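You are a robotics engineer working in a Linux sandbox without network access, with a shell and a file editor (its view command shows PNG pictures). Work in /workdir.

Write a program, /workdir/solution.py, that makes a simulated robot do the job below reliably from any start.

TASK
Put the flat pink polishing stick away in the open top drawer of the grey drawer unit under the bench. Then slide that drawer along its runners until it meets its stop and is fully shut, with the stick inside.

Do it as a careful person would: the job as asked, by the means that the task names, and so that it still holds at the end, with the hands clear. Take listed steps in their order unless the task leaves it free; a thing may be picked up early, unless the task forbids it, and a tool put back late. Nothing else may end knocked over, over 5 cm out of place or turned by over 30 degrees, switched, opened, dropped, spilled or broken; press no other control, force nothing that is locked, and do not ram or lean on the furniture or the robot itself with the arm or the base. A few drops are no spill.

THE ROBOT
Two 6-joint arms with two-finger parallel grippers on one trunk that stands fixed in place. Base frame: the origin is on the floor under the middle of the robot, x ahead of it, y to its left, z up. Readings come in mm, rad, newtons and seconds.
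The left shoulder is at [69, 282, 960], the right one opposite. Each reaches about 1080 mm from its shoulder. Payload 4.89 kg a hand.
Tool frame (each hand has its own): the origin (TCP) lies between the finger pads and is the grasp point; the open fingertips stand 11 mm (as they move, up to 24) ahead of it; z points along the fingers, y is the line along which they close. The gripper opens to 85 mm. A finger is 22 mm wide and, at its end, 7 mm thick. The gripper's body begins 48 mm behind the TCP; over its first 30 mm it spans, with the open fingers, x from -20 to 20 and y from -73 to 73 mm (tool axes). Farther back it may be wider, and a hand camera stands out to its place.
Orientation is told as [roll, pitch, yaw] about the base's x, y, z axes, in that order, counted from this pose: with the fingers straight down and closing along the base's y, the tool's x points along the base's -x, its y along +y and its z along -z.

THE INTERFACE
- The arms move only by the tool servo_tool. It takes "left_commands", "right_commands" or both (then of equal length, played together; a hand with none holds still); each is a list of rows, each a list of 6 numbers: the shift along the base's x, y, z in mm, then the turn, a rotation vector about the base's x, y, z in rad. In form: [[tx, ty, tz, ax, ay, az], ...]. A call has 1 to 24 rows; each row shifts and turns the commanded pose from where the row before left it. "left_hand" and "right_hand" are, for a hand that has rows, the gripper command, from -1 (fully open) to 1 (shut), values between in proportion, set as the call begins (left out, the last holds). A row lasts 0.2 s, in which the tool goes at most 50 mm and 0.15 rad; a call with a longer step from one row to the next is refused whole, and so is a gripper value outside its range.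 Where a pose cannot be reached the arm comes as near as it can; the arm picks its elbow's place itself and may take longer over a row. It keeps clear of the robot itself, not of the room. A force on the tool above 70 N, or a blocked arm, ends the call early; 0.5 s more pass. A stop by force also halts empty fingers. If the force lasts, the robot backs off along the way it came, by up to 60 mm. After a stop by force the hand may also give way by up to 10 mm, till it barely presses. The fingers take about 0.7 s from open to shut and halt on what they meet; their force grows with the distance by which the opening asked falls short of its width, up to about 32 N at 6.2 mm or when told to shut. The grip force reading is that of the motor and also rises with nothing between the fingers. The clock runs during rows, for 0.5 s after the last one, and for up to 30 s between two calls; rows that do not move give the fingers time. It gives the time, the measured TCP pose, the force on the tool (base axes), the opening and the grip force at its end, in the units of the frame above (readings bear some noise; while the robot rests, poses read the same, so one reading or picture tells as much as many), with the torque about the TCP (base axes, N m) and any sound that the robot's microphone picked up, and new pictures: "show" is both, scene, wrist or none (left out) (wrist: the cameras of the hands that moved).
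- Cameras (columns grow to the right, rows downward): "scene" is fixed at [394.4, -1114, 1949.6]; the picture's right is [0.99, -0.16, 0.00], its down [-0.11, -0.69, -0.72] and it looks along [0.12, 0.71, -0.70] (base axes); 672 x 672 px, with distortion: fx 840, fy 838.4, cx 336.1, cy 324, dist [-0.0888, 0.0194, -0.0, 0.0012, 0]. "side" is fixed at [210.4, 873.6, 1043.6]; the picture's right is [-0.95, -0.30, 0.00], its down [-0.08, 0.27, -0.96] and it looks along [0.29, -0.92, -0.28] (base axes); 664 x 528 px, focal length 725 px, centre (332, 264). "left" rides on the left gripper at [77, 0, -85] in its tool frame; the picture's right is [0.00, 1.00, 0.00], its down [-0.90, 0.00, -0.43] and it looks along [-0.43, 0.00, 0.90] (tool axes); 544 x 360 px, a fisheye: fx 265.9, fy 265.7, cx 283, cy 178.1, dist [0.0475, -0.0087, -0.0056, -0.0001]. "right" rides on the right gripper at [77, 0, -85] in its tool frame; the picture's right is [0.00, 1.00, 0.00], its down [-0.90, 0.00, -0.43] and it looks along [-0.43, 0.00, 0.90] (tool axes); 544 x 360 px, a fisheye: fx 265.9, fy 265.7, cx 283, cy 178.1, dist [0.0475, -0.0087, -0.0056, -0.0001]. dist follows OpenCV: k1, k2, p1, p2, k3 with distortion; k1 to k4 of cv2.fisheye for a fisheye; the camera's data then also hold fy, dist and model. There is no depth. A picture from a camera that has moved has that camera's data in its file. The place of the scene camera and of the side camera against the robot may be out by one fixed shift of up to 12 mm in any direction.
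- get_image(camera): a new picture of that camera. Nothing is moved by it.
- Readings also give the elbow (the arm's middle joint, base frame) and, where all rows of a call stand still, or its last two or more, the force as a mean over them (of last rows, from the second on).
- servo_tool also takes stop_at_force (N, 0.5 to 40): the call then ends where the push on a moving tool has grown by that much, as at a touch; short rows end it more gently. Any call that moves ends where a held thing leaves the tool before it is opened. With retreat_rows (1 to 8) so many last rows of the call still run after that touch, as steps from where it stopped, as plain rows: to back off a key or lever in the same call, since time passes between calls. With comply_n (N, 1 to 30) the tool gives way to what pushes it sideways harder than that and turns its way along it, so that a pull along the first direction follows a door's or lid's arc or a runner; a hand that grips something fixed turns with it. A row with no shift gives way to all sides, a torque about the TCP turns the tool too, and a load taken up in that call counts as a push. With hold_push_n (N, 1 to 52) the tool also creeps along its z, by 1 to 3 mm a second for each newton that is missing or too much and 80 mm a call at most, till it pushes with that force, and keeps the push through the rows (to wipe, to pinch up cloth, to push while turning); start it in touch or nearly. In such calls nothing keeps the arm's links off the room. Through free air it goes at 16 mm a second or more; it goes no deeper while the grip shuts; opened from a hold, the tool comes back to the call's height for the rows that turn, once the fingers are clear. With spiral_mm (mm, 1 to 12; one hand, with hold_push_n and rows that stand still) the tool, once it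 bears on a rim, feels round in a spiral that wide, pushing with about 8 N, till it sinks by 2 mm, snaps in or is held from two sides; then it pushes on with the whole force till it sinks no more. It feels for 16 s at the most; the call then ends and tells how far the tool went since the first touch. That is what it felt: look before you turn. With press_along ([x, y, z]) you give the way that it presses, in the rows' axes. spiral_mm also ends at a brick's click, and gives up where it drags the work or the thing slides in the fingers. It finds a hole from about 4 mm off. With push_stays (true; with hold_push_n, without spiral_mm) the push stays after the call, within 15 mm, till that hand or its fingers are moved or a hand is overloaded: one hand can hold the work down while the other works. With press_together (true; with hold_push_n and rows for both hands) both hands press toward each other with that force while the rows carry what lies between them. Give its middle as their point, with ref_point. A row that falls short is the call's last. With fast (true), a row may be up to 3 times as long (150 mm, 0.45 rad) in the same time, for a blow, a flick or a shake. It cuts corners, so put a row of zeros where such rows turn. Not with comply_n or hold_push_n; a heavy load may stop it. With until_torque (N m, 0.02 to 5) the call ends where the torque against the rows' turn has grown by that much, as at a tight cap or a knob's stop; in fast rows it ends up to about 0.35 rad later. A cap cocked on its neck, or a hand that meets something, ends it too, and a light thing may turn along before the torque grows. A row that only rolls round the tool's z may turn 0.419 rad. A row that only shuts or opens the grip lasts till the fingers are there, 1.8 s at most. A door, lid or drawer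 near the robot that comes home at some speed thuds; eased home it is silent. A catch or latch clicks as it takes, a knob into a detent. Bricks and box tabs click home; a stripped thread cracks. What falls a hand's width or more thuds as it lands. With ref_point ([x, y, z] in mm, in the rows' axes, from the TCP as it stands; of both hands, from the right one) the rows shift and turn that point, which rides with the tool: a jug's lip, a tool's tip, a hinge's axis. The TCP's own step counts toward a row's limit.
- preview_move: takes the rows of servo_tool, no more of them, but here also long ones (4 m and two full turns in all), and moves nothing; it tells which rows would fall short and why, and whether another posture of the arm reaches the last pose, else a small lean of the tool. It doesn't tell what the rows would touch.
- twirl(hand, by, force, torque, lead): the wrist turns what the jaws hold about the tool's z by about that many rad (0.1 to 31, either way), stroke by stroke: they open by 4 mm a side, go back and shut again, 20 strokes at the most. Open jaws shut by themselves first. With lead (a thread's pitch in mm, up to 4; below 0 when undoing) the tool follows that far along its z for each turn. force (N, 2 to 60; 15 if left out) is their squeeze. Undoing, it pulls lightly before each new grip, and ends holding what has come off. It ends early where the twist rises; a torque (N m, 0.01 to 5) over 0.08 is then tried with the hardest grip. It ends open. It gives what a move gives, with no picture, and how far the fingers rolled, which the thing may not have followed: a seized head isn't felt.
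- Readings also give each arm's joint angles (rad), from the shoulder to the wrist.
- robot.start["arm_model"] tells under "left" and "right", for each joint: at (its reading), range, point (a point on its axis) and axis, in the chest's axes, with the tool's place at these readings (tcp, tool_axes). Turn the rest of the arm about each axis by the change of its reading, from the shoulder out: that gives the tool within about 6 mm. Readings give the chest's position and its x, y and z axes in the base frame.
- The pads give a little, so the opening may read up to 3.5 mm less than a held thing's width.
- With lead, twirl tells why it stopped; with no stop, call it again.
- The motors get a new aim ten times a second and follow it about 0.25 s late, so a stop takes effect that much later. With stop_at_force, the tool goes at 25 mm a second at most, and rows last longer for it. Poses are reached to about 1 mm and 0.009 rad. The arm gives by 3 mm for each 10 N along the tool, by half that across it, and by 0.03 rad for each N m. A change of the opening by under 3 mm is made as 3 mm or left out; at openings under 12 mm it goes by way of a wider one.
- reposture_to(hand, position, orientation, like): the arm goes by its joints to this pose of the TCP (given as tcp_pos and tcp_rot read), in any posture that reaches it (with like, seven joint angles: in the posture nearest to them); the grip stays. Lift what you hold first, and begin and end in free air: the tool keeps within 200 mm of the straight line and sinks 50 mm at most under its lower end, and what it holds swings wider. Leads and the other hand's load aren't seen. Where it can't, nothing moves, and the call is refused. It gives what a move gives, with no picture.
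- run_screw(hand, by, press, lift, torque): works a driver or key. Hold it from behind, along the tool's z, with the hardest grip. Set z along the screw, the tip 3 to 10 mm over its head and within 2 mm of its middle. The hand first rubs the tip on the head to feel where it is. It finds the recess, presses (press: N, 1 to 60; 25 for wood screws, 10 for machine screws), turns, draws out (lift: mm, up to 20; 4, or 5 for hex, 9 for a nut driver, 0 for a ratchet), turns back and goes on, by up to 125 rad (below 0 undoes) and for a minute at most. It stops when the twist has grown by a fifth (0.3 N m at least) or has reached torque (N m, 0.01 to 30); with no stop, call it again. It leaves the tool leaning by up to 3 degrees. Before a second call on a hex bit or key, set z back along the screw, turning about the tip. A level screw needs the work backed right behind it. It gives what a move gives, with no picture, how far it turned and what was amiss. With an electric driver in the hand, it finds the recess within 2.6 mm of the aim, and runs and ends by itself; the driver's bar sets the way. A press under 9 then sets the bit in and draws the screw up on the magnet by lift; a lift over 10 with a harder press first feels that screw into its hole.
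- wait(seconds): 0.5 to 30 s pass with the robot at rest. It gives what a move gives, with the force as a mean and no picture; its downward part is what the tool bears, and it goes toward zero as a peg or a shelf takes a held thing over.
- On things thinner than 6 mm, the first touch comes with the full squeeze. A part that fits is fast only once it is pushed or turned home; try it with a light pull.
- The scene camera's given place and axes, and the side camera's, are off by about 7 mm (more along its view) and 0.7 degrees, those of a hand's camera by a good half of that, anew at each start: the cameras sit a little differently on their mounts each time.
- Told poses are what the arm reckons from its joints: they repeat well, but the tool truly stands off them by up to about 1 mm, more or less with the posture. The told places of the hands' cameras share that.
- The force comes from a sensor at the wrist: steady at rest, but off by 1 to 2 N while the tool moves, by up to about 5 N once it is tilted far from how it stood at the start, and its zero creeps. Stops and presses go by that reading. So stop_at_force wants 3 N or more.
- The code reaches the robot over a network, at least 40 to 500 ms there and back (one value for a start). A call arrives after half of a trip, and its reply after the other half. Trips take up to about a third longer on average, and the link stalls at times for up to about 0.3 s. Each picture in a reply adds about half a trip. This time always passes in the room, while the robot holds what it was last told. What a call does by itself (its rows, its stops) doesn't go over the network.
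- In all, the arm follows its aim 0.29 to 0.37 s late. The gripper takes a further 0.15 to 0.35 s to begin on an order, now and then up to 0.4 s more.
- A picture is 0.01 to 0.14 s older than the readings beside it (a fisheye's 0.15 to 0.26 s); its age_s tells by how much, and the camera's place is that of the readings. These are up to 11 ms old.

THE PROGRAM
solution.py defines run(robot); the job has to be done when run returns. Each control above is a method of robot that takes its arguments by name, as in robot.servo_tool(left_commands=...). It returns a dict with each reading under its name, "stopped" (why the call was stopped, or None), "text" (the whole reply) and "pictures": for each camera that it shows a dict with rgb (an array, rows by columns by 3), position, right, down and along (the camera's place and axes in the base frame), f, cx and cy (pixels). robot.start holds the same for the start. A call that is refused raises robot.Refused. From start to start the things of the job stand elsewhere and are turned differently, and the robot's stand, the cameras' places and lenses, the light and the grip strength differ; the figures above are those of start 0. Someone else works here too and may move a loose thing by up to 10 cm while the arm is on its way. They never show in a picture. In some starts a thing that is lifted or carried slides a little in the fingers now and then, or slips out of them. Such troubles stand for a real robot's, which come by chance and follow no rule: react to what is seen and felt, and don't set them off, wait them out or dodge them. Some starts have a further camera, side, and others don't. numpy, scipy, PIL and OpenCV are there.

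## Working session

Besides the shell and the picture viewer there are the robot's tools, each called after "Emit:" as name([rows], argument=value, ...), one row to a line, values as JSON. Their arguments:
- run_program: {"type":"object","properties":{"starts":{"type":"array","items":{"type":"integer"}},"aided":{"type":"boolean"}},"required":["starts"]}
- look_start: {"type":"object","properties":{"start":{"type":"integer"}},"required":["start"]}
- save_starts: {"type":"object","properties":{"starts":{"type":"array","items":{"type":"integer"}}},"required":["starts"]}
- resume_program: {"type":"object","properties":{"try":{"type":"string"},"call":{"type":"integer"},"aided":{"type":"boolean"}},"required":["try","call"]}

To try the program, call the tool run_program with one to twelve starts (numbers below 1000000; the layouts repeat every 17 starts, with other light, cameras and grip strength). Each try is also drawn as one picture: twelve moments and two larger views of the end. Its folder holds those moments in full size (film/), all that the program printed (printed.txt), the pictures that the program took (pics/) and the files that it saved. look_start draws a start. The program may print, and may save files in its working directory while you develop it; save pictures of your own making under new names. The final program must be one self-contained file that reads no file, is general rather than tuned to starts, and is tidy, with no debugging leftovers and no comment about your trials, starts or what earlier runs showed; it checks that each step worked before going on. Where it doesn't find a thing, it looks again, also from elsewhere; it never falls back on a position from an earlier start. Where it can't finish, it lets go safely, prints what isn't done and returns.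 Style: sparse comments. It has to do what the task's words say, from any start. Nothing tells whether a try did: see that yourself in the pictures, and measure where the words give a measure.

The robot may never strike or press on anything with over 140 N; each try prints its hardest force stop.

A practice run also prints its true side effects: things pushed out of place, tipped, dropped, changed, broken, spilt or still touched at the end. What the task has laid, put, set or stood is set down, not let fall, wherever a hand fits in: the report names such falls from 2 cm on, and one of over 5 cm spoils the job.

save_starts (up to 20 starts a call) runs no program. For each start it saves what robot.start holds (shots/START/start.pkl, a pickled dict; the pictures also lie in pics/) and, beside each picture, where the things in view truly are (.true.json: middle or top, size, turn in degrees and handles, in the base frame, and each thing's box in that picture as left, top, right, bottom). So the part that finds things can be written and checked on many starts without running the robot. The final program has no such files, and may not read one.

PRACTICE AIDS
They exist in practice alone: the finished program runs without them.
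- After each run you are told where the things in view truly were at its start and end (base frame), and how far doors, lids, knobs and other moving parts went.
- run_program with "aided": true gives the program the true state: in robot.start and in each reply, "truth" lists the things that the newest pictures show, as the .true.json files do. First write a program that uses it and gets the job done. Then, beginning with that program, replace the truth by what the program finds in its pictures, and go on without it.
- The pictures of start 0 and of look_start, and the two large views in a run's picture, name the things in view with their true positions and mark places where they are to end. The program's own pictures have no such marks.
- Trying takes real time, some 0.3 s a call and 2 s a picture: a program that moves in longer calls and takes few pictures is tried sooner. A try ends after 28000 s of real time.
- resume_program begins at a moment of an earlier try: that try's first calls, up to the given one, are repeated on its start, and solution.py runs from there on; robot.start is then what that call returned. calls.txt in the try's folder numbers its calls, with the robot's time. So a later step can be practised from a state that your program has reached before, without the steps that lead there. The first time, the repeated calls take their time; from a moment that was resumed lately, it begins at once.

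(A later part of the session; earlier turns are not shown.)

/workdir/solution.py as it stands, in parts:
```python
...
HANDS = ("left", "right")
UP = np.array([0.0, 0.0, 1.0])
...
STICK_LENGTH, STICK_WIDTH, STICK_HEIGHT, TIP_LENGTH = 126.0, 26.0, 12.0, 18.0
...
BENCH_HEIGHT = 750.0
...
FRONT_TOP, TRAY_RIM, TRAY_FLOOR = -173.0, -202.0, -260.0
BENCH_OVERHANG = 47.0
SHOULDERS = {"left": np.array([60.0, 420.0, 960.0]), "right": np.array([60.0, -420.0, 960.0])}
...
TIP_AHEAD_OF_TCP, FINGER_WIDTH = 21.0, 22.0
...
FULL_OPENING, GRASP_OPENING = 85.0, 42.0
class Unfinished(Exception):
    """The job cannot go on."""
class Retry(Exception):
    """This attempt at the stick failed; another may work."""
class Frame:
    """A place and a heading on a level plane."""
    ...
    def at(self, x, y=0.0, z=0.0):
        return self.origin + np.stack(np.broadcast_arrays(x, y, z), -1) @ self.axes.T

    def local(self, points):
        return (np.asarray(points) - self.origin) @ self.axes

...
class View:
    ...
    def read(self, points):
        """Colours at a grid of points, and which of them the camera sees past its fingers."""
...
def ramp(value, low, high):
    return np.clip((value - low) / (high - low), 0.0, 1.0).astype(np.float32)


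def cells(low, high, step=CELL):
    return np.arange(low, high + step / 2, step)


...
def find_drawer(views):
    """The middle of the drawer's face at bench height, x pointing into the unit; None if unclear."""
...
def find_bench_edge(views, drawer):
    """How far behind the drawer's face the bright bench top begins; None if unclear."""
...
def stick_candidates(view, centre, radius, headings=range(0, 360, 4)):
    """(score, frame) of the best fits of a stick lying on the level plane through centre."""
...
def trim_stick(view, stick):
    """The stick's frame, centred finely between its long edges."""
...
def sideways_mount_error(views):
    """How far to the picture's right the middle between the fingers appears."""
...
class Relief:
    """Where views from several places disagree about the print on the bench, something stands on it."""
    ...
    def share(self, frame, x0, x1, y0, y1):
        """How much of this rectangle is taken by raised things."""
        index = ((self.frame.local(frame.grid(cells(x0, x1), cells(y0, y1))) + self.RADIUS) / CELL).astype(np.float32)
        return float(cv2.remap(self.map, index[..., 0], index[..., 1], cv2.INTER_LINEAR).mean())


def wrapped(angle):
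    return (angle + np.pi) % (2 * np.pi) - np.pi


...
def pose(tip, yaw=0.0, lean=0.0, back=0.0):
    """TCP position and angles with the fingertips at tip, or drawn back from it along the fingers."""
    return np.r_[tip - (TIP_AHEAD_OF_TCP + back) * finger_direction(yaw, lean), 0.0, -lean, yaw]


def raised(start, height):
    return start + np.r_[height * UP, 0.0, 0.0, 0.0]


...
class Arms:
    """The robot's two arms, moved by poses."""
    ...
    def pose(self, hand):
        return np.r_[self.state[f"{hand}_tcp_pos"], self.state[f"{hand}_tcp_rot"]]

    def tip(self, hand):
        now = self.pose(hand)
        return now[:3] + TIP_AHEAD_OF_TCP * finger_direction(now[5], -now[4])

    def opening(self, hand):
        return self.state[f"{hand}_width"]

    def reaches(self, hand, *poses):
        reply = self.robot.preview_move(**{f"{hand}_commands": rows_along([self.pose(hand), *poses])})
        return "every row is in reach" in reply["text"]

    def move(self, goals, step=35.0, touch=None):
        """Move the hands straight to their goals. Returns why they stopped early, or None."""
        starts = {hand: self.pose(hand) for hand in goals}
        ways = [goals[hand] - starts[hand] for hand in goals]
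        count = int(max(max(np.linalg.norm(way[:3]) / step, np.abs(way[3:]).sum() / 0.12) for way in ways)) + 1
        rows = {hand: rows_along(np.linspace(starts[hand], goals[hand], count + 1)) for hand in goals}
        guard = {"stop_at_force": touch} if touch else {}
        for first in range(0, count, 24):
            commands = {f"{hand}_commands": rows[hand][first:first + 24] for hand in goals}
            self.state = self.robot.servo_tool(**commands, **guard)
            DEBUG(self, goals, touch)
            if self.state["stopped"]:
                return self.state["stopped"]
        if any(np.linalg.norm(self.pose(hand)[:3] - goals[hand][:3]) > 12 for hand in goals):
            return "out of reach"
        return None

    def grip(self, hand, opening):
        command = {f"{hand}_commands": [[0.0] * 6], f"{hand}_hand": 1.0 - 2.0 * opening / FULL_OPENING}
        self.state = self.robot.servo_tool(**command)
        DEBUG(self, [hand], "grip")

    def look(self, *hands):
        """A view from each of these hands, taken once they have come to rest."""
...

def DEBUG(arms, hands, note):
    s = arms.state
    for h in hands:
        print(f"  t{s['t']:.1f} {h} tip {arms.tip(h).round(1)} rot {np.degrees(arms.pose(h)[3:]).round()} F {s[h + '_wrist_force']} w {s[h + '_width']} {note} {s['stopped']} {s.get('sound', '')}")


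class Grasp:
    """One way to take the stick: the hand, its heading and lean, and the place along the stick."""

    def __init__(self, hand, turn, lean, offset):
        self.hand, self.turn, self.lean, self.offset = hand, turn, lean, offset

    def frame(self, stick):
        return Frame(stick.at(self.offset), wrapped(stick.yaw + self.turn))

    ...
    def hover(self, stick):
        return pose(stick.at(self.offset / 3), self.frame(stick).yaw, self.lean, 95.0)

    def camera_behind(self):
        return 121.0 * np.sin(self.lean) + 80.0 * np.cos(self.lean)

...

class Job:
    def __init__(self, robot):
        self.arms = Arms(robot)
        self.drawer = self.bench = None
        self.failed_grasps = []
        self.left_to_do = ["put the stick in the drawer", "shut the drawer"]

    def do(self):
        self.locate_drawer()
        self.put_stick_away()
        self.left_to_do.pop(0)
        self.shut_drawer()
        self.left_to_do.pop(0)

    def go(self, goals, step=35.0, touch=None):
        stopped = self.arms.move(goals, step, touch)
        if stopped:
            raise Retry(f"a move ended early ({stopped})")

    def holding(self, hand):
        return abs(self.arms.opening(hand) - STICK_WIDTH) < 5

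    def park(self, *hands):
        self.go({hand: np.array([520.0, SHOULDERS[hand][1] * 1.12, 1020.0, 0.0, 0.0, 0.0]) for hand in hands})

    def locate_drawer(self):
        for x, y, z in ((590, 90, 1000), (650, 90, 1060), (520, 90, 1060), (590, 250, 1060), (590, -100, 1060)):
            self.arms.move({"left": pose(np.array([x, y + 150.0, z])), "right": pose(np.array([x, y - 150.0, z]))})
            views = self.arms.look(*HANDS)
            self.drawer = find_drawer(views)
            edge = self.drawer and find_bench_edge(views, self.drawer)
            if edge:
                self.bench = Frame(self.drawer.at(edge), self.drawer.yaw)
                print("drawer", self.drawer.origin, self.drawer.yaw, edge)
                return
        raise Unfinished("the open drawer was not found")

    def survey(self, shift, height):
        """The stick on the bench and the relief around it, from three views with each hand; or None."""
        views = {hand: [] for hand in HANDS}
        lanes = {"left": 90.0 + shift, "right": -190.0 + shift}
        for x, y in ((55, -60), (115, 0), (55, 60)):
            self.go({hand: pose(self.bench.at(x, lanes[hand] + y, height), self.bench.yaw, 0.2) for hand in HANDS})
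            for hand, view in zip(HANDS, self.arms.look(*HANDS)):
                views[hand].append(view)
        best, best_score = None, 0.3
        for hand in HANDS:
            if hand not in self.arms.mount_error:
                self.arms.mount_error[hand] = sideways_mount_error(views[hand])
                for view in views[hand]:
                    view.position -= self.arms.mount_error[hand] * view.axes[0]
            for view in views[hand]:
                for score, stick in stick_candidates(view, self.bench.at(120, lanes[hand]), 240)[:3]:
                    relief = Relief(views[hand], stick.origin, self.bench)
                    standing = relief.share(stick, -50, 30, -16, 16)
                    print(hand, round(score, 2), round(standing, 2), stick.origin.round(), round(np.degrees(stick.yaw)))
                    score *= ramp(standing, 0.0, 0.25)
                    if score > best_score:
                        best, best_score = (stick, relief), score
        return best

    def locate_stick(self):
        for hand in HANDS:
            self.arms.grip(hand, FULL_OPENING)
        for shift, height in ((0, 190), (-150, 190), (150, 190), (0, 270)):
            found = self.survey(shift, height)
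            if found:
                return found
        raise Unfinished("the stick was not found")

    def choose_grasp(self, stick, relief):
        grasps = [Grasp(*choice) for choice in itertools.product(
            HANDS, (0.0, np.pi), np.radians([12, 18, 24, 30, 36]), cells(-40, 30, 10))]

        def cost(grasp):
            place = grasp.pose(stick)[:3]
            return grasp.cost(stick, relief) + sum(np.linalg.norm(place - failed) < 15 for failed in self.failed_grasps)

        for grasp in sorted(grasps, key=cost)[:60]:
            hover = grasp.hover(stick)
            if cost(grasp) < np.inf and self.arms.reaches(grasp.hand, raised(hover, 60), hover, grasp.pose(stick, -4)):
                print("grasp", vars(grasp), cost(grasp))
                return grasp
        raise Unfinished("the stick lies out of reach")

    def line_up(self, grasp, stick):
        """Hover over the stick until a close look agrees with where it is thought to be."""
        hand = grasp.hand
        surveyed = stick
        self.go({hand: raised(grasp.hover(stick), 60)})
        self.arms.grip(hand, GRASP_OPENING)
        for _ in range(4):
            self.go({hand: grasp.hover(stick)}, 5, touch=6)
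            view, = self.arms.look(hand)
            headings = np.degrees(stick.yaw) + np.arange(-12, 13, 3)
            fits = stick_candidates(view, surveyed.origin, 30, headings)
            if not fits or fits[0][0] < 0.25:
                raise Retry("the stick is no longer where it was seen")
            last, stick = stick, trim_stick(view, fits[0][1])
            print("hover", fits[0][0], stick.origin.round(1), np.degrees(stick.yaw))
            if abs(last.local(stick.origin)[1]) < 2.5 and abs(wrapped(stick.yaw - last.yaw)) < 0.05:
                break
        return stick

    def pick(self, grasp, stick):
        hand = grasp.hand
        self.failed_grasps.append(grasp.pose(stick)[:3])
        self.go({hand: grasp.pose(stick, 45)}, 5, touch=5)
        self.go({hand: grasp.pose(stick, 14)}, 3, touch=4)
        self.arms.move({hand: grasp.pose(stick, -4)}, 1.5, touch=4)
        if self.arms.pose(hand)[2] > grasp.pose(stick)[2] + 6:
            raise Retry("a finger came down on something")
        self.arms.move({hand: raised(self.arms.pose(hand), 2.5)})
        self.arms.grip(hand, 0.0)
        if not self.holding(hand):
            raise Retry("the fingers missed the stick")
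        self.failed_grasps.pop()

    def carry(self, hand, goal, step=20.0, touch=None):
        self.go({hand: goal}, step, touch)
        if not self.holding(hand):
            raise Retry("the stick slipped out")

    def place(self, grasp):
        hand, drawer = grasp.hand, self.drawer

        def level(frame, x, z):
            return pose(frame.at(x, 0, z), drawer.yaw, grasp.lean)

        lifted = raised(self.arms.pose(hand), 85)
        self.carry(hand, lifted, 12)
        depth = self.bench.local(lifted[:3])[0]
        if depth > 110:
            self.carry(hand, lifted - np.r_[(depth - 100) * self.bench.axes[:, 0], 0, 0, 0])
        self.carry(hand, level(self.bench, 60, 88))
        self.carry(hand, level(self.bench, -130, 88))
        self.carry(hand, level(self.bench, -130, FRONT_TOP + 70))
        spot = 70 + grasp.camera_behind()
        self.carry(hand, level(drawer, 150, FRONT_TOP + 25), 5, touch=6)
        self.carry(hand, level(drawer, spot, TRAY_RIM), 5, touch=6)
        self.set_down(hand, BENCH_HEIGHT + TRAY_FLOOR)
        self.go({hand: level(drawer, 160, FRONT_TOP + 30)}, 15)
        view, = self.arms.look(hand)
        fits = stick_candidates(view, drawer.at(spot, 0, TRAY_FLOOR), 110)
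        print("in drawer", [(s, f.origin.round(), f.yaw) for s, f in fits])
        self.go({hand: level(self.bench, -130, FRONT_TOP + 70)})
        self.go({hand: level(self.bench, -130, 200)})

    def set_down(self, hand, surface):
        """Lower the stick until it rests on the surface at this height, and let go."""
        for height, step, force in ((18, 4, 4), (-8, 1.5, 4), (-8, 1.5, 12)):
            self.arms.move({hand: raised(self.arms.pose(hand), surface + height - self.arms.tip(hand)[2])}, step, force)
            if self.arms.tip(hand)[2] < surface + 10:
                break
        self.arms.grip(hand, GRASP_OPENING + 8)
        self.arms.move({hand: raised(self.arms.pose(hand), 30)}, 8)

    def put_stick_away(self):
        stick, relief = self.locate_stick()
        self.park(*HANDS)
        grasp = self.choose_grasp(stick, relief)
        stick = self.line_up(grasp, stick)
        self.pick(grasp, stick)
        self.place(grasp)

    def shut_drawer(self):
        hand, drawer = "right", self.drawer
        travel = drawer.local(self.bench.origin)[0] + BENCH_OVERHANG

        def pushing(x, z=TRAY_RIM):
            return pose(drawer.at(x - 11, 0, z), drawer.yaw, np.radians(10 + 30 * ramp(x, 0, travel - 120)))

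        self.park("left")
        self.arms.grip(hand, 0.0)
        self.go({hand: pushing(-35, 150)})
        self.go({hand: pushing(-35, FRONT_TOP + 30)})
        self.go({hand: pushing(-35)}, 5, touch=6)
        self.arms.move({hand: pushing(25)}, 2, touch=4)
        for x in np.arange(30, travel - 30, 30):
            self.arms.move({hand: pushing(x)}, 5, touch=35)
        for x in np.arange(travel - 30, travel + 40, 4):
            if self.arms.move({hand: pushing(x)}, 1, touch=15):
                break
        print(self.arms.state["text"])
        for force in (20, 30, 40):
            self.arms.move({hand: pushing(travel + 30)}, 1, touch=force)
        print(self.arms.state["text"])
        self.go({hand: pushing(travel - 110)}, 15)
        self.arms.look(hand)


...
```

View /workdir/runs/006_start0/film.png

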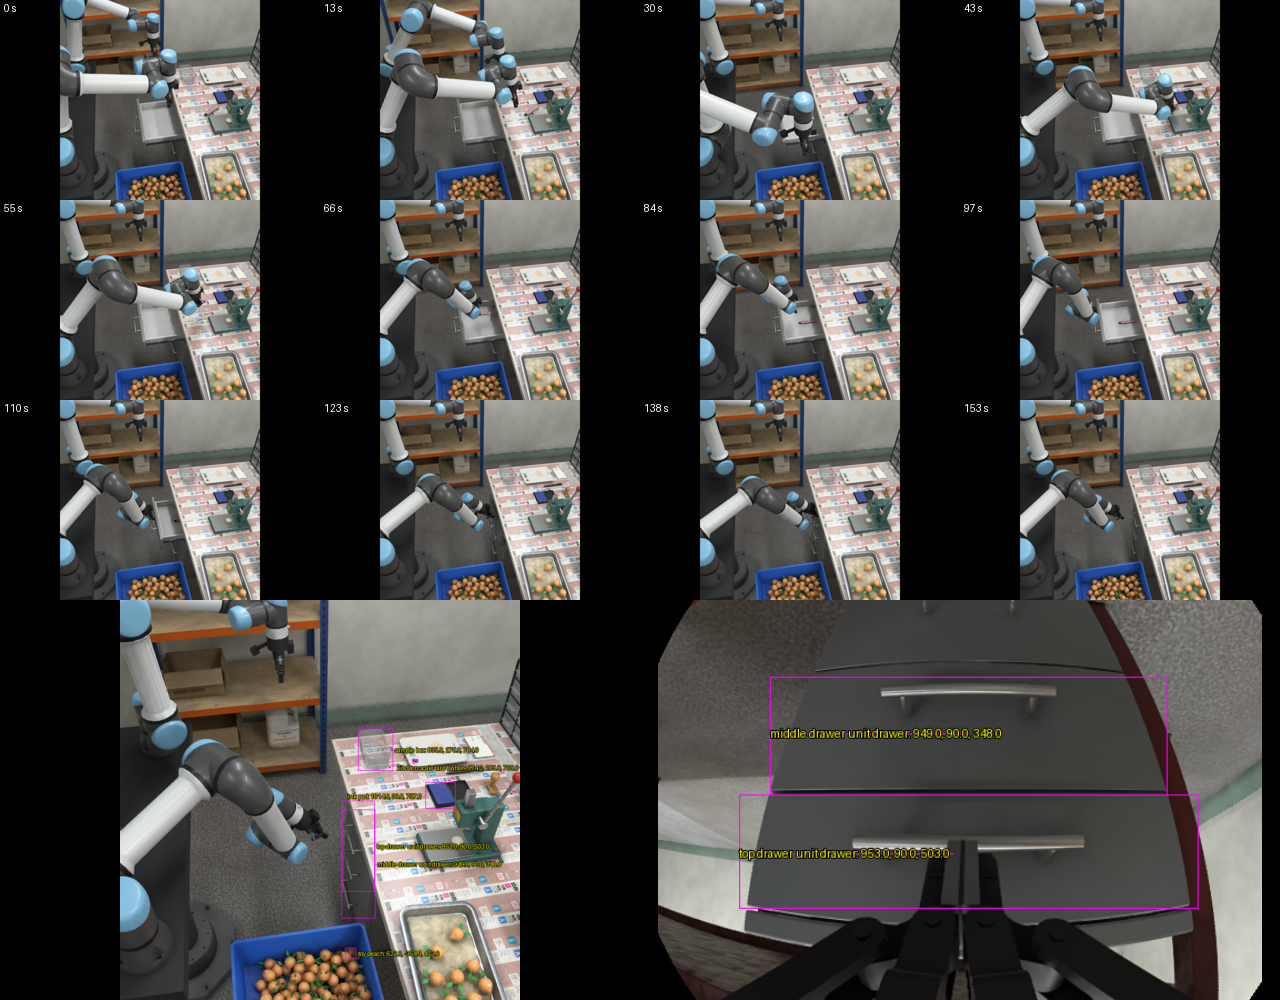

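```bash
cd /workdir && python - <<'EOF'
s=open('solution.py').read()
a=s.index('class Job:')
s=s[:a]
s=s.replace('''        if any(np.linalg.norm(self.pose(hand)[:3] - goals[hand][:3]) > 12 for hand in goals):
            return "out of reach"
        return None
''','''        return None
''')
a=s.index('def DEBUG'); b=s.index('class Grasp:')
s=s[:a]+'''def DEBUG(arms, hands, note):
    s = arms.state
    for h in hands:
        LOG(f"  t{s['t']:.1f} {h} tip {arms.tip(h).round(1)} rot {np.degrees(arms.pose(h)[3:]).round()} F {s[h + '_wrist_force']} w {s[h + '_width']} {note} {str(s['stopped'])[:90]}")


def LOG(*words):
    print(*words, file=open("log.txt", "a"))


'''+s[b:]
s+='''class Job:
    def __init__(self, robot):
        self.arms = Arms(robot)
        self.drawer = self.bench = None
        self.carrying = None
        self.trail = []
        self.failed_grasps = []

    def go(self, goals, step=35.0, touch=None):
        stopped = self.arms.move(goals, step, touch)
        if stopped:
            raise Retry(f"a move was {stopped}")
        if any(np.linalg.norm(self.arms.pose(hand)[:3] - goals[hand][:3]) > 12 for hand in goals):
            raise Retry("a move fell short")

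    def mark(self, hand):
        """Note the hand's pose as a point on the way back."""
        self.trail.append((hand, self.arms.pose(hand)))

    def enter(self, hand, goal, step=20.0, touch=None):
        self.mark(hand)
        self.go({hand: goal}, step, touch)

    def back_out(self, keep=0):
        while len(self.trail) > keep:
            hand, goal = self.trail.pop()
            self.arms.move({hand: goal}, 15)

    def withdraw(self):
        """Set down what is held, leave by the way the hand came, and rise above the bench."""
        if self.carrying:
            if self.holding(self.carrying):
                over_bench = self.bench.local(self.arms.tip(self.carrying))[0] > 0
                self.set_down(self.carrying, BENCH_HEIGHT + (0.0 if over_bench else TRAY_FLOOR))
            self.carrying = None
        self.back_out()
        for hand in HANDS:
            missing = BENCH_HEIGHT + 150 - self.arms.tip(hand)[2]
            if missing > 10:
                self.arms.move({hand: raised(self.arms.pose(hand), missing)}, 5, touch=10)

    def holding(self, hand):
        return abs(self.arms.opening(hand) - STICK_WIDTH) < 5

    def park(self, *hands):
        self.go({hand: np.array([520.0, SHOULDERS[hand][1] * 1.12, 1020.0, 0.0, 0.0, 0.0]) for hand in hands})

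    def locate_drawer(self):
        for x, y, z in ((590, 90, 1000), (650, 90, 1060), (520, 90, 1060), (590, 250, 1060), (590, -100, 1060)):
            self.arms.move({"left": pose(np.array([x, y + 150.0, z])), "right": pose(np.array([x, y - 150.0, z]))})
            views = self.arms.look(*HANDS)
            self.drawer = find_drawer(views)
            edge = self.drawer and find_bench_edge(views, self.drawer)
            if edge:
                self.bench = Frame(self.drawer.at(edge), self.drawer.yaw)
                LOG("drawer", self.drawer.origin, self.drawer.yaw, edge)
                return
        raise Unfinished("the open drawer was not found")

    def survey(self, shift, height):
        """The stick on the bench and the relief around it, from three views with each hand; or None."""
        views = {hand: [] for hand in HANDS}
        lanes = {"left": 90.0 + shift, "right": -190.0 + shift}
        for x, y in ((55, -60), (115, 0), (55, 60)):
            self.go({hand: pose(self.bench.at(x, lanes[hand] + y, height), self.bench.yaw, 0.2) for hand in HANDS})
            for hand, view in zip(HANDS, self.arms.look(*HANDS)):
                views[hand].append(view)
        best, best_score = None, 0.3
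        for hand in HANDS:
            if hand not in self.arms.mount_error:
                self.arms.mount_error[hand] = sideways_mount_error(views[hand])
                for view in views[hand]:
                    view.position -= self.arms.mount_error[hand] * view.axes[0]
            for view in views[hand]:
                for score, stick in stick_candidates(view, self.bench.at(120, lanes[hand]), 240)[:3]:
                    relief = Relief(views[hand], stick.origin, self.bench)
                    standing = relief.share(stick, -50, 30, -16, 16)
                    LOG("cand", hand, round(score, 2), round(standing, 2), stick.origin.round(), round(np.degrees(stick.yaw)))
                    score *= ramp(standing, 0.1, 0.3)
                    if score > best_score:
                        best, best_score = (stick, relief), score
        return best

    def locate_stick(self):
        for hand in HANDS:
            if self.arms.opening(hand) < FULL_OPENING - 5:
                self.arms.grip(hand, FULL_OPENING)
        for shift, height in ((0, 190), (-150, 190), (150, 190), (0, 270)):
            found = self.survey(shift, height)
            if found:
                return found
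        raise Unfinished("the stick was not found")

    def choose_grasp(self, stick, relief):
        grasps = [Grasp(*choice) for choice in itertools.product(
            HANDS, (0.0, np.pi), np.radians([12, 18, 24, 30, 36]), cells(-40, 30, 10))]

        def cost(grasp):
            place = grasp.pose(stick)[:3]
            return grasp.cost(stick, relief) + sum(np.linalg.norm(place - failed) < 15 for failed in self.failed_grasps)

        for grasp in sorted(grasps, key=cost)[:60]:
            if cost(grasp) < np.inf and self.arms.reaches(grasp.hand, grasp.hover(stick), grasp.pose(stick, -4)):
                LOG("grasp", grasp.hand, np.degrees([grasp.frame(stick).yaw, grasp.lean]).round(), grasp.offset, round(cost(grasp), 2))
                return grasp
        raise Unfinished("the stick lies out of reach")

    def line_up(self, grasp, stick):
        """Hover over the stick until a close look agrees with where it is thought to be."""
        hand, surveyed = grasp.hand, stick
        self.go({hand: grasp.hover(stick) + np.r_[70 * UP - 50 * self.bench.axes[:, 0], 0, 0, 0]})
        self.arms.grip(hand, GRASP_OPENING)
        for _ in range(4):
            self.enter(hand, grasp.hover(stick), 5, touch=6)
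            view, = self.arms.look(hand)
            fits = stick_candidates(view, surveyed.origin, 25, np.degrees(stick.yaw) + np.arange(-12, 13, 3))
            LOG("hover", [round(f[0], 2) for f in fits])
            if not fits or fits[0][0] < 0.25:
                raise Retry("the stick is no longer where it was seen")
            last, stick = stick, trim_stick(view, fits[0][1])
            LOG("hover", stick.origin.round(1), round(np.degrees(stick.yaw), 1))
            if abs(last.local(stick.origin)[1]) < 2.5 and abs(wrapped(stick.yaw - last.yaw)) < 0.05:
                break
        return stick

    def pick(self, grasp, stick):
        hand = grasp.hand
        self.failed_grasps.append(grasp.pose(stick)[:3])
        self.enter(hand, grasp.pose(stick, 45), 5, touch=5)
        self.enter(hand, grasp.pose(stick, 14), 3, touch=4)
        self.arms.move({hand: grasp.pose(stick, -4)}, 1.5, touch=4)
        if self.arms.pose(hand)[2] > grasp.pose(stick)[2] + 6:
            raise Retry("a finger came down on something")
        self.arms.move({hand: raised(self.arms.pose(hand), 2.5)})
        self.arms.grip(hand, 0.0)
        if not self.holding(hand):
            self.arms.grip(hand, GRASP_OPENING)
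            raise Retry("the fingers missed the stick")
        self.carrying = hand
        self.failed_grasps.pop()
        self.trail.clear()

    def carry(self, goal, step=20.0, touch=None):
        self.go({self.carrying: goal}, step, touch)
        if not self.holding(self.carrying):
            raise Retry("the stick slipped out")

    def place(self, grasp):
        hand, drawer, bench = grasp.hand, self.drawer, self.bench

        def level(frame, x, z):
            return pose(frame.at(x, 0, z), frame.yaw, grasp.lean)

        lifted = raised(self.arms.pose(hand), 85)
        self.carry(lifted, 12)
        depth = bench.local(lifted[:3])[0]
        if depth > 110:
            self.carry(lifted - np.r_[(depth - 100) * bench.axes[:, 0], 0, 0, 0])
        # The way leads over the bench and the drawer only, never over the floor.
        self.carry(level(bench, 60, 88))
        self.carry(level(bench, -130, 88))
        spot = 70 + grasp.camera_behind()
        self.mark(hand)
        self.carry(level(bench, -130, FRONT_TOP + 70))
        for goal in (level(drawer, 150, FRONT_TOP + 25), level(drawer, spot, TRAY_RIM)):
            self.mark(hand)
            self.carry(goal, 5, touch=6)
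        self.mark(hand)
        self.set_down(hand, BENCH_HEIGHT + TRAY_FLOOR)
        self.carrying = None

    def set_down(self, hand, surface):
        """Lower the stick until it rests on the surface at this height, and let go."""
        for height, step, force in ((18, 4, 4), (-8, 1.5, 4), (-8, 1.5, 12), (-8, 1.5, 20)):
            self.arms.move({hand: raised(self.arms.pose(hand), surface + height - self.arms.tip(hand)[2])}, step, force)
            if self.arms.tip(hand)[2] < surface + 10:
                break
        self.arms.grip(hand, GRASP_OPENING + 8)
        self.arms.move({hand: raised(self.arms.pose(hand), 30)}, 8)

    def stick_in_drawer(self, hand):
        """The stick's frame if the hand's camera sees it lying flat in the drawer."""
        view, = self.arms.look(hand)
        fits = stick_candidates(view, self.drawer.at(190, 0, TRAY_FLOOR), 190)
        LOG("in drawer", [(round(s, 2), f.origin.round(), round(np.degrees(f.yaw))) for s, f in fits])
        return fits[0][1] if fits and fits[0][0] > 0.2 else None

    def search_drawer(self, hand):
        self.park(*(other for other in HANDS if other != hand))
        self.arms.grip(hand, FULL_OPENING)
        self.go({hand: pose(self.bench.at(-130, 0, 150), self.bench.yaw, 0.2)})
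        for x, y, z, lean in ((-130, 0, -40, 0.2), (-150, 50, -100, 0.1), (-110, -50, -100, 0.35)):
            self.enter(hand, pose(self.bench.at(x, y, z), self.bench.yaw, lean))
            stick = self.stick_in_drawer(hand)
            if stick:
                break
        self.withdraw()
        return stick

    def put_stick_away(self):
        for _ in range(8):
            hand = None
            try:
                stick, relief = self.locate_stick()
                self.park(*HANDS)
                grasp = self.choose_grasp(stick, relief)
                self.pick(grasp, self.line_up(grasp, stick))
                hand = grasp.hand
                self.place(grasp)
                self.back_out(keep=2)
                if self.stick_in_drawer(hand):
                    return
            except Retry as reason:
                print(f"Looking again: {reason}.")
            finally:
                self.withdraw()
            if hand and self.search_drawer(hand):
                return
        raise Unfinished("no attempt at the stick worked")

    def shut_drawer(self):
        hand, drawer = "right", self.drawer
        travel = drawer.local(self.bench.origin)[0] + BENCH_OVERHANG

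        def pushing(x, z=TRAY_RIM):
            # The hand leans back more and more, so that the wrist stays clear of the bench.
            lean = np.radians(10 + 30 * ramp(x, 0, travel - 120))
            return pose(drawer.at(x - FINGER_WIDTH / 2, 0, z), drawer.yaw, lean)

        def progress():
            return drawer.local(self.arms.tip(hand))[0] + FINGER_WIDTH / 2

        self.park("left")
        self.arms.grip(hand, 0.0)
        self.go({hand: pushing(-35, 150)})
        self.enter(hand, pushing(-35, FRONT_TOP + 30), 30)
        self.enter(hand, pushing(-35), 5, touch=6)
        self.mark(hand)
        self.arms.move({hand: pushing(0)}, 2, touch=4)
        for x in (travel / 2 - 60, travel - 120, travel - 40):
            if self.arms.move({hand: pushing(x)}, 4, touch=30):
                break
            self.mark(hand)
        last = -np.inf
        for force in (12, 22, 32, 40):
            stopped = self.arms.move({hand: pushing(travel + 60)}, 1.2, touch=force)
            LOG("push", force, round(progress() - travel, 1))
            if stopped and progress() - last < 1.5 and progress() > travel - 15:
                return
            last = progress()
        raise Unfinished("the drawer did not come to its stop")


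def run(robot):
    job = Job(robot)
    left_to_do = "putting the stick away and shutting the drawer"
    try:
        job.locate_drawer()
        job.put_stick_away()
        left_to_do = "shutting the drawer"
        job.shut_drawer()
        print("The stick is in the drawer and the drawer is shut.")
    except (Unfinished, Retry, robot.Refused) as reason:
        print(f"Not done: {left_to_do} ({reason}).")
    job.withdraw()
'''
open('solution.py','w').write(s)
EOF
python -c "import solution"
```

```text
(no output)
```

Emit:
run_program(starts=[1,2,3,4,6,7,8,9])

```text
start 1: the program ran to its end; ended at 152 s after 56 calls; force stops 0; side effects: none; picture: runs/007_start1/film.png
truly, at the start (base frame, mm): polishing stick middle [784.0, -141.0, 756.0], turned -84.0 degrees; top drawer unit drawer inside top [763.0, 40.0, 490.0], turned -90.0 degrees; top drawer unit drawer middle [703.0, 40.0, 503.0], slid to 300.0 (shut 0.0, open 455.0); press ram middle [1030.0, -250.0, 919.0], slid to -0.0 (shut 0.0, open 42.0); leaf sprig middle [830.0, -587.0, 771.0], turned -100.0 degrees; creased face half middle [853.0, -591.0, 780.0], turned -100.0 degrees; creased face half middle [917.0, -551.0, 780.0], turned 110.0 degrees; unglued toy peach middle [853.0, -591.0, 763.0], turned -100.0 degrees; sample box middle [885.0, 220.0, 784.0], turned -90.0 degrees; unglued toy peach middle [917.0, -551.0, 763.0], turned 110.0 degrees; leaf sprig middle [939.0, -543.0, 771.0], turned 110.0 degrees; shallow steel tray middle [878.0, -612.0, 765.0], turned -95.0 degrees; cardboard liner middle [878.0, -612.0, 753.0], turned -95.0 degrees; press lever middle [1093.0, -297.0, 987.0], turned to -0.0 degrees (shut 0.0, open 105.0); toy peach middle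 [819.0, -656.0, 771.0], turned -110.0 degrees; creased face half middle [879.0, -663.0, 780.0], turned -30.0 degrees
truly, at the end (base frame, mm): polishing stick middle [1012.0, 46.0, 496.0], turned 180.0 degrees; top drawer unit drawer middle [1003.0, 40.0, 503.0], slid to -0.0 (shut 0.0, open 455.0)
truly, parts that move: top drawer unit drawer slides from 0 (shut) to 455 (open) mm: 300 at the start, 0 to 300 on the way, -0 at the end; press ram slides from 0 (shut) to 42 (open) mm: -0 at the start, -0 to -0 on the way, -0 at the end; press lever turns from 0 (shut) to 105 (open) degrees: -0 at the start, -0 to -0 on the way, -0 at the end; kitchen scale tare button slides from 0 (shut) to 2 (open) mm: -0 at the start, -0 to -0 on the way, -0 at the end; ink pad lid turns from 0 (shut) to 180 (open) degrees: 180 at the start, 180 to 180 on the way, 180 at the end; middle drawer unit drawer slides from 0 (shut) to 455 (open) mm: 0 at the start, 0 to 0 on the way, 0 at the end
The stick is in the drawer and the drawer is shut.

start 2: the program ran to its end; ended at 146 s after 53 calls; force stops 0; side effects: none; picture: runs/007_start2/film.png
truly, at the start (base frame, mm): polishing stick middle [744.0, -141.0, 756.0], turned 156.0 degrees; top drawer unit drawer inside top [713.0, 140.0, 490.0], turned -90.0 degrees; top drawer unit drawer middle [653.0, 140.0, 503.0], slid to 300.0 (shut 0.0, open 455.0); sample box middle [835.0, 320.0, 784.0], turned -90.0 degrees; kitchen scale tare button middle [974.0, 255.0, 769.0], slid to -0.0 (shut 0.0, open 2.0)
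truly, at the end (base frame, mm): polishing stick middle [933.0, 132.0, 496.0], turned -180.0 degrees; top drawer unit drawer middle [953.0, 140.0, 503.0], slid to -0.0 (shut 0.0, open 455.0); sample box middle [835.0, 320.0, 784.0], turned -90.0 degrees
truly, parts that move: top drawer unit drawer slides from 0 (shut) to 455 (open) mm: 300 at the start, -0 to 300 on the way, -0 at the end; kitchen scale tare button slides from 0 (shut) to 2 (open) mm: -0 at the start, -0 to -0 on the way, -0 at the end; press ram slides from 0 (shut) to 42 (open) mm: -0 at the start, -0 to -0 on the way, -0 at the end; press lever turns from 0 (shut) to 105 (open) degrees: -0 at the start, -0 to -0 on the way, -0 at the end; ink pad lid turns from 0 (shut) to 180 (open) degrees: 180 at the start, 180 to 180 on the way, 180 at the end; middle drawer unit drawer slides from 0 (shut) to 455 (open) mm: 0 at the start, 0 to 0 on the way, 0 at the end
The stick is in the drawer and the drawer is shut.

start 3: the program ran to its end; ended at 158 s after 58 calls; force stops 0; side effects: none; picture: runs/007_start3/film.png
truly, at the start (base frame, mm): polishing stick middle [892.0, -37.0, 756.0], turned 123.0 degrees; top drawer unit drawer inside top [713.0, 90.0, 490.0], turned -90.0 degrees; top drawer unit drawer middle [653.0, 90.0, 503.0], slid to 300.0 (shut 0.0, open 455.0); sample box middle [835.0, 270.0, 784.0], turned -90.0 degrees; press ram middle [980.0, -200.0, 919.0], slid to -0.0 (shut 0.0, open 42.0); kitchen scale tare button middle [974.0, 205.0, 769.0], slid to -0.0 (shut 0.0, open 2.0)
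truly, at the end (base frame, mm): polishing stick middle [958.0, 86.0, 496.0], turned -180.0 degrees; top drawer unit drawer middle [953.0, 90.0, 503.0], slid to -0.0 (shut 0.0, open 455.0); sample box middle [835.0, 270.0, 784.0], turned -90.0 degrees
truly, parts that move: top drawer unit drawer slides from 0 (shut) to 455 (open) mm: 300 at the start, -0 to 300 on the way, -0 at the end; press ram slides from 0 (shut) to 42 (open) mm: -0 at the start, -0 to -0 on the way, -0 at the end; kitchen scale tare button slides from 0 (shut) to 2 (open) mm: -0 at the start, -0 to -0 on the way, -0 at the end; press lever turns from 0 (shut) to 105 (open) degrees: -0 at the start, -0 to -0 on the way, -0 at the end; ink pad lid turns from 0 (shut) to 180 (open) degrees: 180 at the start, 180 to 180 on the way, 180 at the end; middle drawer unit drawer slides from 0 (shut) to 455 (open) mm: 0 at the start, 0 to 0 on the way, 0 at the end
The stick is in the drawer and the drawer is shut.

start 4: the program ran to its end; ended at 167 s after 59 calls; force stops 0; side effects: none; picture: runs/007_start4/film.png
truly, at the start (base frame, mm): polishing stick middle [952.0, -18.0, 756.0], turned -140.0 degrees; top drawer unit drawer inside top [763.0, 90.0, 490.0], turned -90.0 degrees; top drawer unit drawer middle [703.0, 90.0, 503.0], slid to 300.0 (shut 0.0, open 455.0); sample box middle [885.0, 270.0, 784.0], turned -90.0 degrees
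truly, at the end (base frame, mm): polishing stick middle [1023.0, 88.0, 496.0], turned 180.0 degrees; top drawer unit drawer middle [1003.0, 90.0, 503.0], slid to -0.0 (shut 0.0, open 455.0)
truly, parts that move: top drawer unit drawer slides from 0 (shut) to 455 (open) mm: 300 at the start, 0 to 300 on the way, -0 at the end; press ram slides from 0 (shut) to 42 (open) mm: -0 at the start, -0 to -0 on the way, -0 at the end; kitchen scale tare button slides from 0 (shut) to 2 (open) mm: -0 at the start, -0 to -0 on the way, -0 at the end; press lever turns from 0 (shut) to 105 (open) degrees: -0 at the start, -0 to -0 on the way, -0 at the end; ink pad lid turns from 0 (shut) to 180 (open) degrees: 180 at the start, 180 to 180 on the way, 180 at the end; middle drawer unit drawer slides from 0 (shut) to 455 (open) mm: 0 at the start, 0 to 0 on the way, 0 at the end
The stick is in the drawer and the drawer is shut.

start 6: the program ran to its end; ended at 160 s after 55 calls; force stops 0; side effects: none; picture: runs/007_start6/film.png
truly, at the start (base frame, mm): polishing stick middle [687.0, 157.0, 756.0], turned 112.0 degrees; top drawer unit drawer inside top [663.0, 90.0, 490.0], turned -90.0 degrees; top drawer unit drawer middle [603.0, 90.0, 503.0], slid to 300.0 (shut 0.0, open 455.0); press ram middle [930.0, -200.0, 919.0], slid to -0.0 (shut 0.0, open 42.0); sample box middle [785.0, 270.0, 784.0], turned -90.0 degrees; press lever middle [993.0, -247.0, 987.0], turned to -0.0 degrees (shut 0.0, open 105.0); leaf sprig middle [730.0, -537.0, 771.0], turned -100.0 degrees; creased face half middle [817.0, -501.0, 780.0], turned 110.0 degrees; creased face half middle [753.0, -541.0, 780.0], turned -100.0 degrees; unglued toy peach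 middle [817.0, -501.0, 763.0], turned 110.0 degrees; unglued toy peach middle [753.0, -541.0, 763.0], turned -100.0 degrees; leaf sprig middle [839.0, -493.0, 771.0], turned 110.0 degrees
truly, at the end (base frame, mm): polishing stick middle [881.0, 86.0, 496.0], turned -180.0 degrees; top drawer unit drawer middle [903.0, 90.0, 503.0], slid to -0.0 (shut 0.0, open 455.0); sample box middle [785.0, 270.0, 784.0], turned -90.0 degrees
truly, parts that move: top drawer unit drawer slides from 0 (shut) to 455 (open) mm: 300 at the start, 0 to 300 on the way, -0 at the end; press ram slides from 0 (shut) to 42 (open) mm: -0 at the start, -0 to -0 on the way, -0 at the end; press lever turns from 0 (shut) to 105 (open) degrees: -0 at the start, -0 to -0 on the way, -0 at the end; kitchen scale tare button slides from 0 (shut) to 2 (open) mm: -0 at the start, -0 to -0 on the way, -0 at the end; ink pad lid turns from 0 (shut) to 180 (open) degrees: 180 at the start, 180 to 180 on the way, 180 at the end; middle drawer unit drawer slides from 0 (shut) to 455 (open) mm: 0 at the start, 0 to 0 on the way, 0 at the end
The stick is in the drawer and the drawer is shut.

start 7: the program ran to its end; ended at 147 s after 55 calls; force stops 0; side effects: none; picture: runs/007_start7/film.png
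truly, at the start (base frame, mm): polishing stick middle [770.0, -230.0, 756.0], turned -132.0 degrees; top drawer unit drawer inside top [713.0, 90.0, 490.0], turned -90.0 degrees; top drawer unit drawer middle [653.0, 90.0, 503.0], slid to 300.0 (shut 0.0, open 455.0); press ram middle [980.0, -200.0, 919.0], slid to -0.0 (shut 0.0, open 42.0); sample box middle [835.0, 270.0, 784.0], turned -90.0 degrees; press lever middle [1043.0, -247.0, 987.0], turned to -0.0 degrees (shut 0.0, open 105.0); creased face half middle [867.0, -501.0, 780.0], turned 110.0 degrees; leaf sprig middle [780.0, -537.0, 771.0], turned -100.0 degrees; creased face half middle [803.0, -541.0, 780.0], turned -100.0 degrees; leaf sprig middle [889.0, -493.0, 771.0], turned 110.0 degrees; unglued toy peach middle [867.0, -501.0, 763.0], turned 110.0 degrees; unglued toy peach middle [803.0, -541.0, 763.0], turned -100.0 degrees; kitchen scale tare button middle [974.0, 205.0, 769.0], slid to -0.0 (shut 0.0, open 2.0)
truly, at the end (base frame, mm): polishing stick middle [913.0, 90.0, 496.0], turned -180.0 degrees; top drawer unit drawer middle [953.0, 90.0, 503.0], slid to -0.0 (shut 0.0, open 455.0); sample box middle [835.0, 270.0, 784.0], turned -90.0 degrees
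truly, parts that move: top drawer unit drawer slides from 0 (shut) to 455 (open) mm: 300 at the start, -0 to 300 on the way, -0 at the end; press ram slides from 0 (shut) to 42 (open) mm: -0 at the start, -0 to -0 on the way, -0 at the end; press lever turns from 0 (shut) to 105 (open) degrees: -0 at the start, -0 to -0 on the way, -0 at the end; kitchen scale tare button slides from 0 (shut) to 2 (open) mm: -0 at the start, -0 to -0 on the way, -0 at the end; ink pad lid turns from 0 (shut) to 180 (open) degrees: 180 at the start, 180 to 180 on the way, 180 at the end; middle drawer unit drawer slides from 0 (shut) to 455 (open) mm: 0 at the start, 0 to 0 on the way, 0 at the end
The stick is in the drawer and the drawer is shut.

start 8: the program ran to its end; ended at 153 s after 54 calls; force stops 0; side effects: none; picture: runs/007_start8/film.png
truly, at the start (base frame, mm): polishing stick middle [908.0, 6.0, 756.0], turned -93.0 degrees; top drawer unit drawer inside top [763.0, 140.0, 490.0], turned -90.0 degrees; top drawer unit drawer middle [703.0, 140.0, 503.0], slid to 300.0 (shut 0.0, open 455.0); sample box middle [885.0, 320.0, 784.0], turned -90.0 degrees
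truly, at the end (base frame, mm): polishing stick middle [1027.0, 137.0, 496.0], turned -179.0 degrees; top drawer unit drawer middle [1003.0, 140.0, 503.0], slid to -0.0 (shut 0.0, open 455.0)
truly, parts that move: top drawer unit drawer slides from 0 (shut) to 455 (open) mm: 300 at the start, -0 to 300 on the way, -0 at the end; press ram slides from 0 (shut) to 42 (open) mm: -0 at the start, -0 to -0 on the way, -0 at the end; press lever turns from 0 (shut) to 105 (open) degrees: -0 at the start, -0 to -0 on the way, -0 at the end; kitchen scale tare button slides from 0 (shut) to 2 (open) mm: -0 at the start, -0 to -0 on the way, -0 at the end; ink pad lid turns from 0 (shut) to 180 (open) degrees: 180 at the start, 180 to 180 on the way, 180 at the end; middle drawer unit drawer slides from 0 (shut) to 455 (open) mm: 0 at the start, 0 to 0 on the way, 0 at the end
The stick is in the drawer and the drawer is shut.

start 9: the program ran to its end; ended at 161 s after 58 calls; force stops 0; side effects: none; picture: runs/007_start9/film.png
truly, at the start (base frame, mm): polishing stick middle [895.0, 51.0, 756.0], turned 58.0 degrees; top drawer unit drawer inside top [713.0, 90.0, 490.0], turned -90.0 degrees; top drawer unit drawer middle [653.0, 90.0, 503.0], slid to 300.0 (shut 0.0, open 455.0); press ram middle [980.0, -200.0, 919.0], slid to -0.0 (shut 0.0, open 42.0); press lever middle [1043.0, -247.0, 987.0], turned to -0.0 degrees (shut 0.0, open 105.0); sample box middle [835.0, 270.0, 784.0], turned -90.0 degrees; leaf sprig middle [780.0, -537.0, 771.0], turned -100.0 degrees; creased face half middle [803.0, -541.0, 780.0], turned -100.0 degrees; creased face half middle [867.0, -501.0, 780.0], turned 110.0 degrees; unglued toy peach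 middle [803.0, -541.0, 763.0], turned -100.0 degrees; unglued toy peach middle [867.0, -501.0, 763.0], turned 110.0 degrees; leaf sprig middle [889.0, -493.0, 771.0], turned 110.0 degrees
truly, at the end (base frame, mm): polishing stick middle [961.0, 93.0, 496.0], turned 0.0 degrees; top drawer unit drawer middle [953.0, 90.0, 503.0], slid to -0.0 (shut 0.0, open 455.0); sample box middle [835.0, 270.0, 784.0], turned -90.0 degrees
truly, parts that move: top drawer unit drawer slides from 0 (shut) to 455 (open) mm: 300 at the start, 0 to 300 on the way, -0 at the end; press ram slides from 0 (shut) to 42 (open) mm: -0 at the start, -0 to -0 on the way, -0 at the end; press lever turns from 0 (shut) to 105 (open) degrees: -0 at the start, -0 to -0 on the way, -0 at the end; kitchen scale tare button slides from 0 (shut) to 2 (open) mm: -0 at the start, -0 to -0 on the way, -0 at the end; ink pad lid turns from 0 (shut) to 180 (open) degrees: 180 at the start, 180 to 180 on the way, 180 at the end; middle drawer unit drawer slides from 0 (shut) to 455 (open) mm: 0 at the start, 0 to 0 on the way, 0 at the end
The stick is in the drawer and the drawer is shut.
```

```bash
cd /workdir && cat > logs.py <<'EOF'
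import sys,glob,re
for d in sorted(glob.glob(f'/workdir/runs/{sys.argv[1]}_start*'),key=lambda s:int(s.split('start')[1])):
    L=open(d+'/log.txt').read().splitlines()
    c=[l.split() for l in L if l.startswith('cand')]
    c=sorted([(float(x[2]),float(x[3])) for x in c],reverse=True)
    print(d.split('/')[-1],'| cands',c[:5])
    print('    ',' | '.join(re.sub(r'\s+',' ',l) for l in L if not l.startswith(('  t','cand'))).replace('array',''))
    st=[re.search(r'tip \[(.*?)\].* w (\S+)',l).groups() for l in L if l.startswith('  t') and 'stopped' in l]
    print('     stops z/w',[(a.split()[2],w) for a,w in st if w!='0.0'], open(d+'/printed.txt').read().strip().splitlines()[:-1])
EOF
python logs.py 007
```

```text
007_start1 | cands [(0.94, 0.41), (0.8, 0.42), (0.58, 0.41), (0.34, 0.01), (0.3, 0.06)]
     drawer [496.9 45.15 750. ] 0.0 236.0 | grasp right [96. 12.] 20.0 3.02 | hover [0.92] | hover [ 783.5 -145.1 750. ] 277.0 | hover [0.92] | hover [ 783.6 -145. 750. ] 277.0 | in drawer [(0.43, ([699., 44., 490.]), 176)] | push 12 20.9 | push 22 20.9
     stops z/w [('753.4', '42.0'), ('514.5', '24.3'), ('498.7', '24.3')] []
007_start2 | cands [(0.52, 0.69), (0.51, 0.67), (0.4, 0.0), (0.34, 0.0), (0.29, 0.01)]
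     drawer [445.25 131.35 750. ] 0.0 248.0 | grasp right [-24. 12.] 10.0 2.28 | hover [0.61] | hover [ 741.7 -143.3 750. ] 156.5 | in drawer [(0.79, ([625., 127., 490.]), 180)] | push 12 10.7 | push 22 10.7
     stops z/w [('753.6', '42.0'), ('496.', '24.8')] []
007_start3 | cands [(0.85, 0.14), (0.84, 0.11), (0.82, 0.14), (0.75, 0.43), (0.64, 0.45)]
     drawer [452.5 86.2 750. ] 0.0 244.0 | grasp left [-56. 36.] -20.0 5.24 | hover [0.87] | hover [885.5 -29.6 750. ] 122.0 | hover [0.88] | hover [885.9 -29.3 750. ] 122.0 | in drawer [(0.68, ([640., 84., 490.]), 180)] | push 12 7.5 | push 22 7.6
     stops z/w [('757.9', '41.6'), ('501.', '24.7'), ('501.1', '24.7'), ('501.2', '24.7')] []
007_start4 | cands [(0.81, 0.33), (0.76, 0.34), (0.41, 0.18), (0.33, 0.36), (0.29, 0.34)]
     drawer [493.3 87.65 750. ] 0.0 236.0 | grasp right [40. 36.] 0.0 2.83 | hover [0.83] | hover [941.4 -27. 750. ] 216.0 | hover [0.82] | hover [941.3 -26.7 750. ] 216.0 | in drawer [(0.54, ([705., 86., 490.]), 180)] | push 12 24.5 | push 22 24.5
     stops z/w [('757.2', '42.1'), ('501.', '24.5'), ('501.', '24.5'), ('501.', '24.5')] []
007_start6 | cands [(0.73, 0.47), (0.71, 0.49), (0.7, 0.47), (0.43, 0.01), (0.35, 0.0)]
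     drawer [406.65 86.6 750. ] 0.0 246.0 | grasp left [-68. 12.] -10.0 3.24 | hover [0.74] | hover [684. 157.1 750. ] 113.5 | hover [0.71] | hover [684.1 157. 750. ] 114.0 | in drawer [(0.72, ([577., 85., 490.]), 180)] | push 12 0.7 | push 22 0.7
     stops z/w [('753.', '42.4'), ('495.7', '25.2')] []
007_start7 | cands [(0.7, 0.17), (0.68, 0.23), (0.27, 0.01), (0.27, 0.0), (0.26, 0.0)]
     drawer [444.3 91.75 750. ] 0.0 248.0 | grasp right [48. 12.] -20.0 4.12 | hover [0.9] | hover [ 764.2 -233.9 750. ] 229.5 | hover [0.89] | hover [ 764.4 -234.2 750. ] 230.0 | in drawer [(0.79, ([604., 90., 490.]), 180)] | push 12 10.9 | push 22 10.9
     stops z/w [('754.', '42.4'), ('499.5', '25.2')] []
007_start8 | cands [(0.81, 0.18), (0.59, 0.16), (0.48, 0.13), (0.47, 0.32), (0.38, 0.24)]
     drawer [495.15 137.85 750. ] 0.0 246.0 | grasp right [84. 30.] 20.0 4.05 | hover [0.66] | hover [905.8 -3.1 750. ] 265.0 | in drawer [(0.49, ([717., 138., 490.]), 180)] | push 12 11.7 | push 22 11.7
     stops z/w [('756.2', '42.4'), ('498.9', '24.3')] []
007_start9 | cands [(0.66, 0.17), (0.6, 0.33), (0.43, 0.3), (0.3, 0.05), (0.28, 0.33)]
     drawer [452.2 92.75 750. ] 0.0 248.0 | grasp right [56. 36.] 0.0 3.16 | hover [0.42] | hover [894.6 54.1 750. ] 59.0 | hover [0.45] | hover [893.4 52.4 750. ] 60.0 | in drawer [(0.66, ([652., 93., 490.]), 0)] | push 12 4.0 | push 22 4.0
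     stops z/w [('758.', '42.4'), ('500.7', '24.8'), ('500.7', '24.8'), ('500.8', '24.8')] []
```

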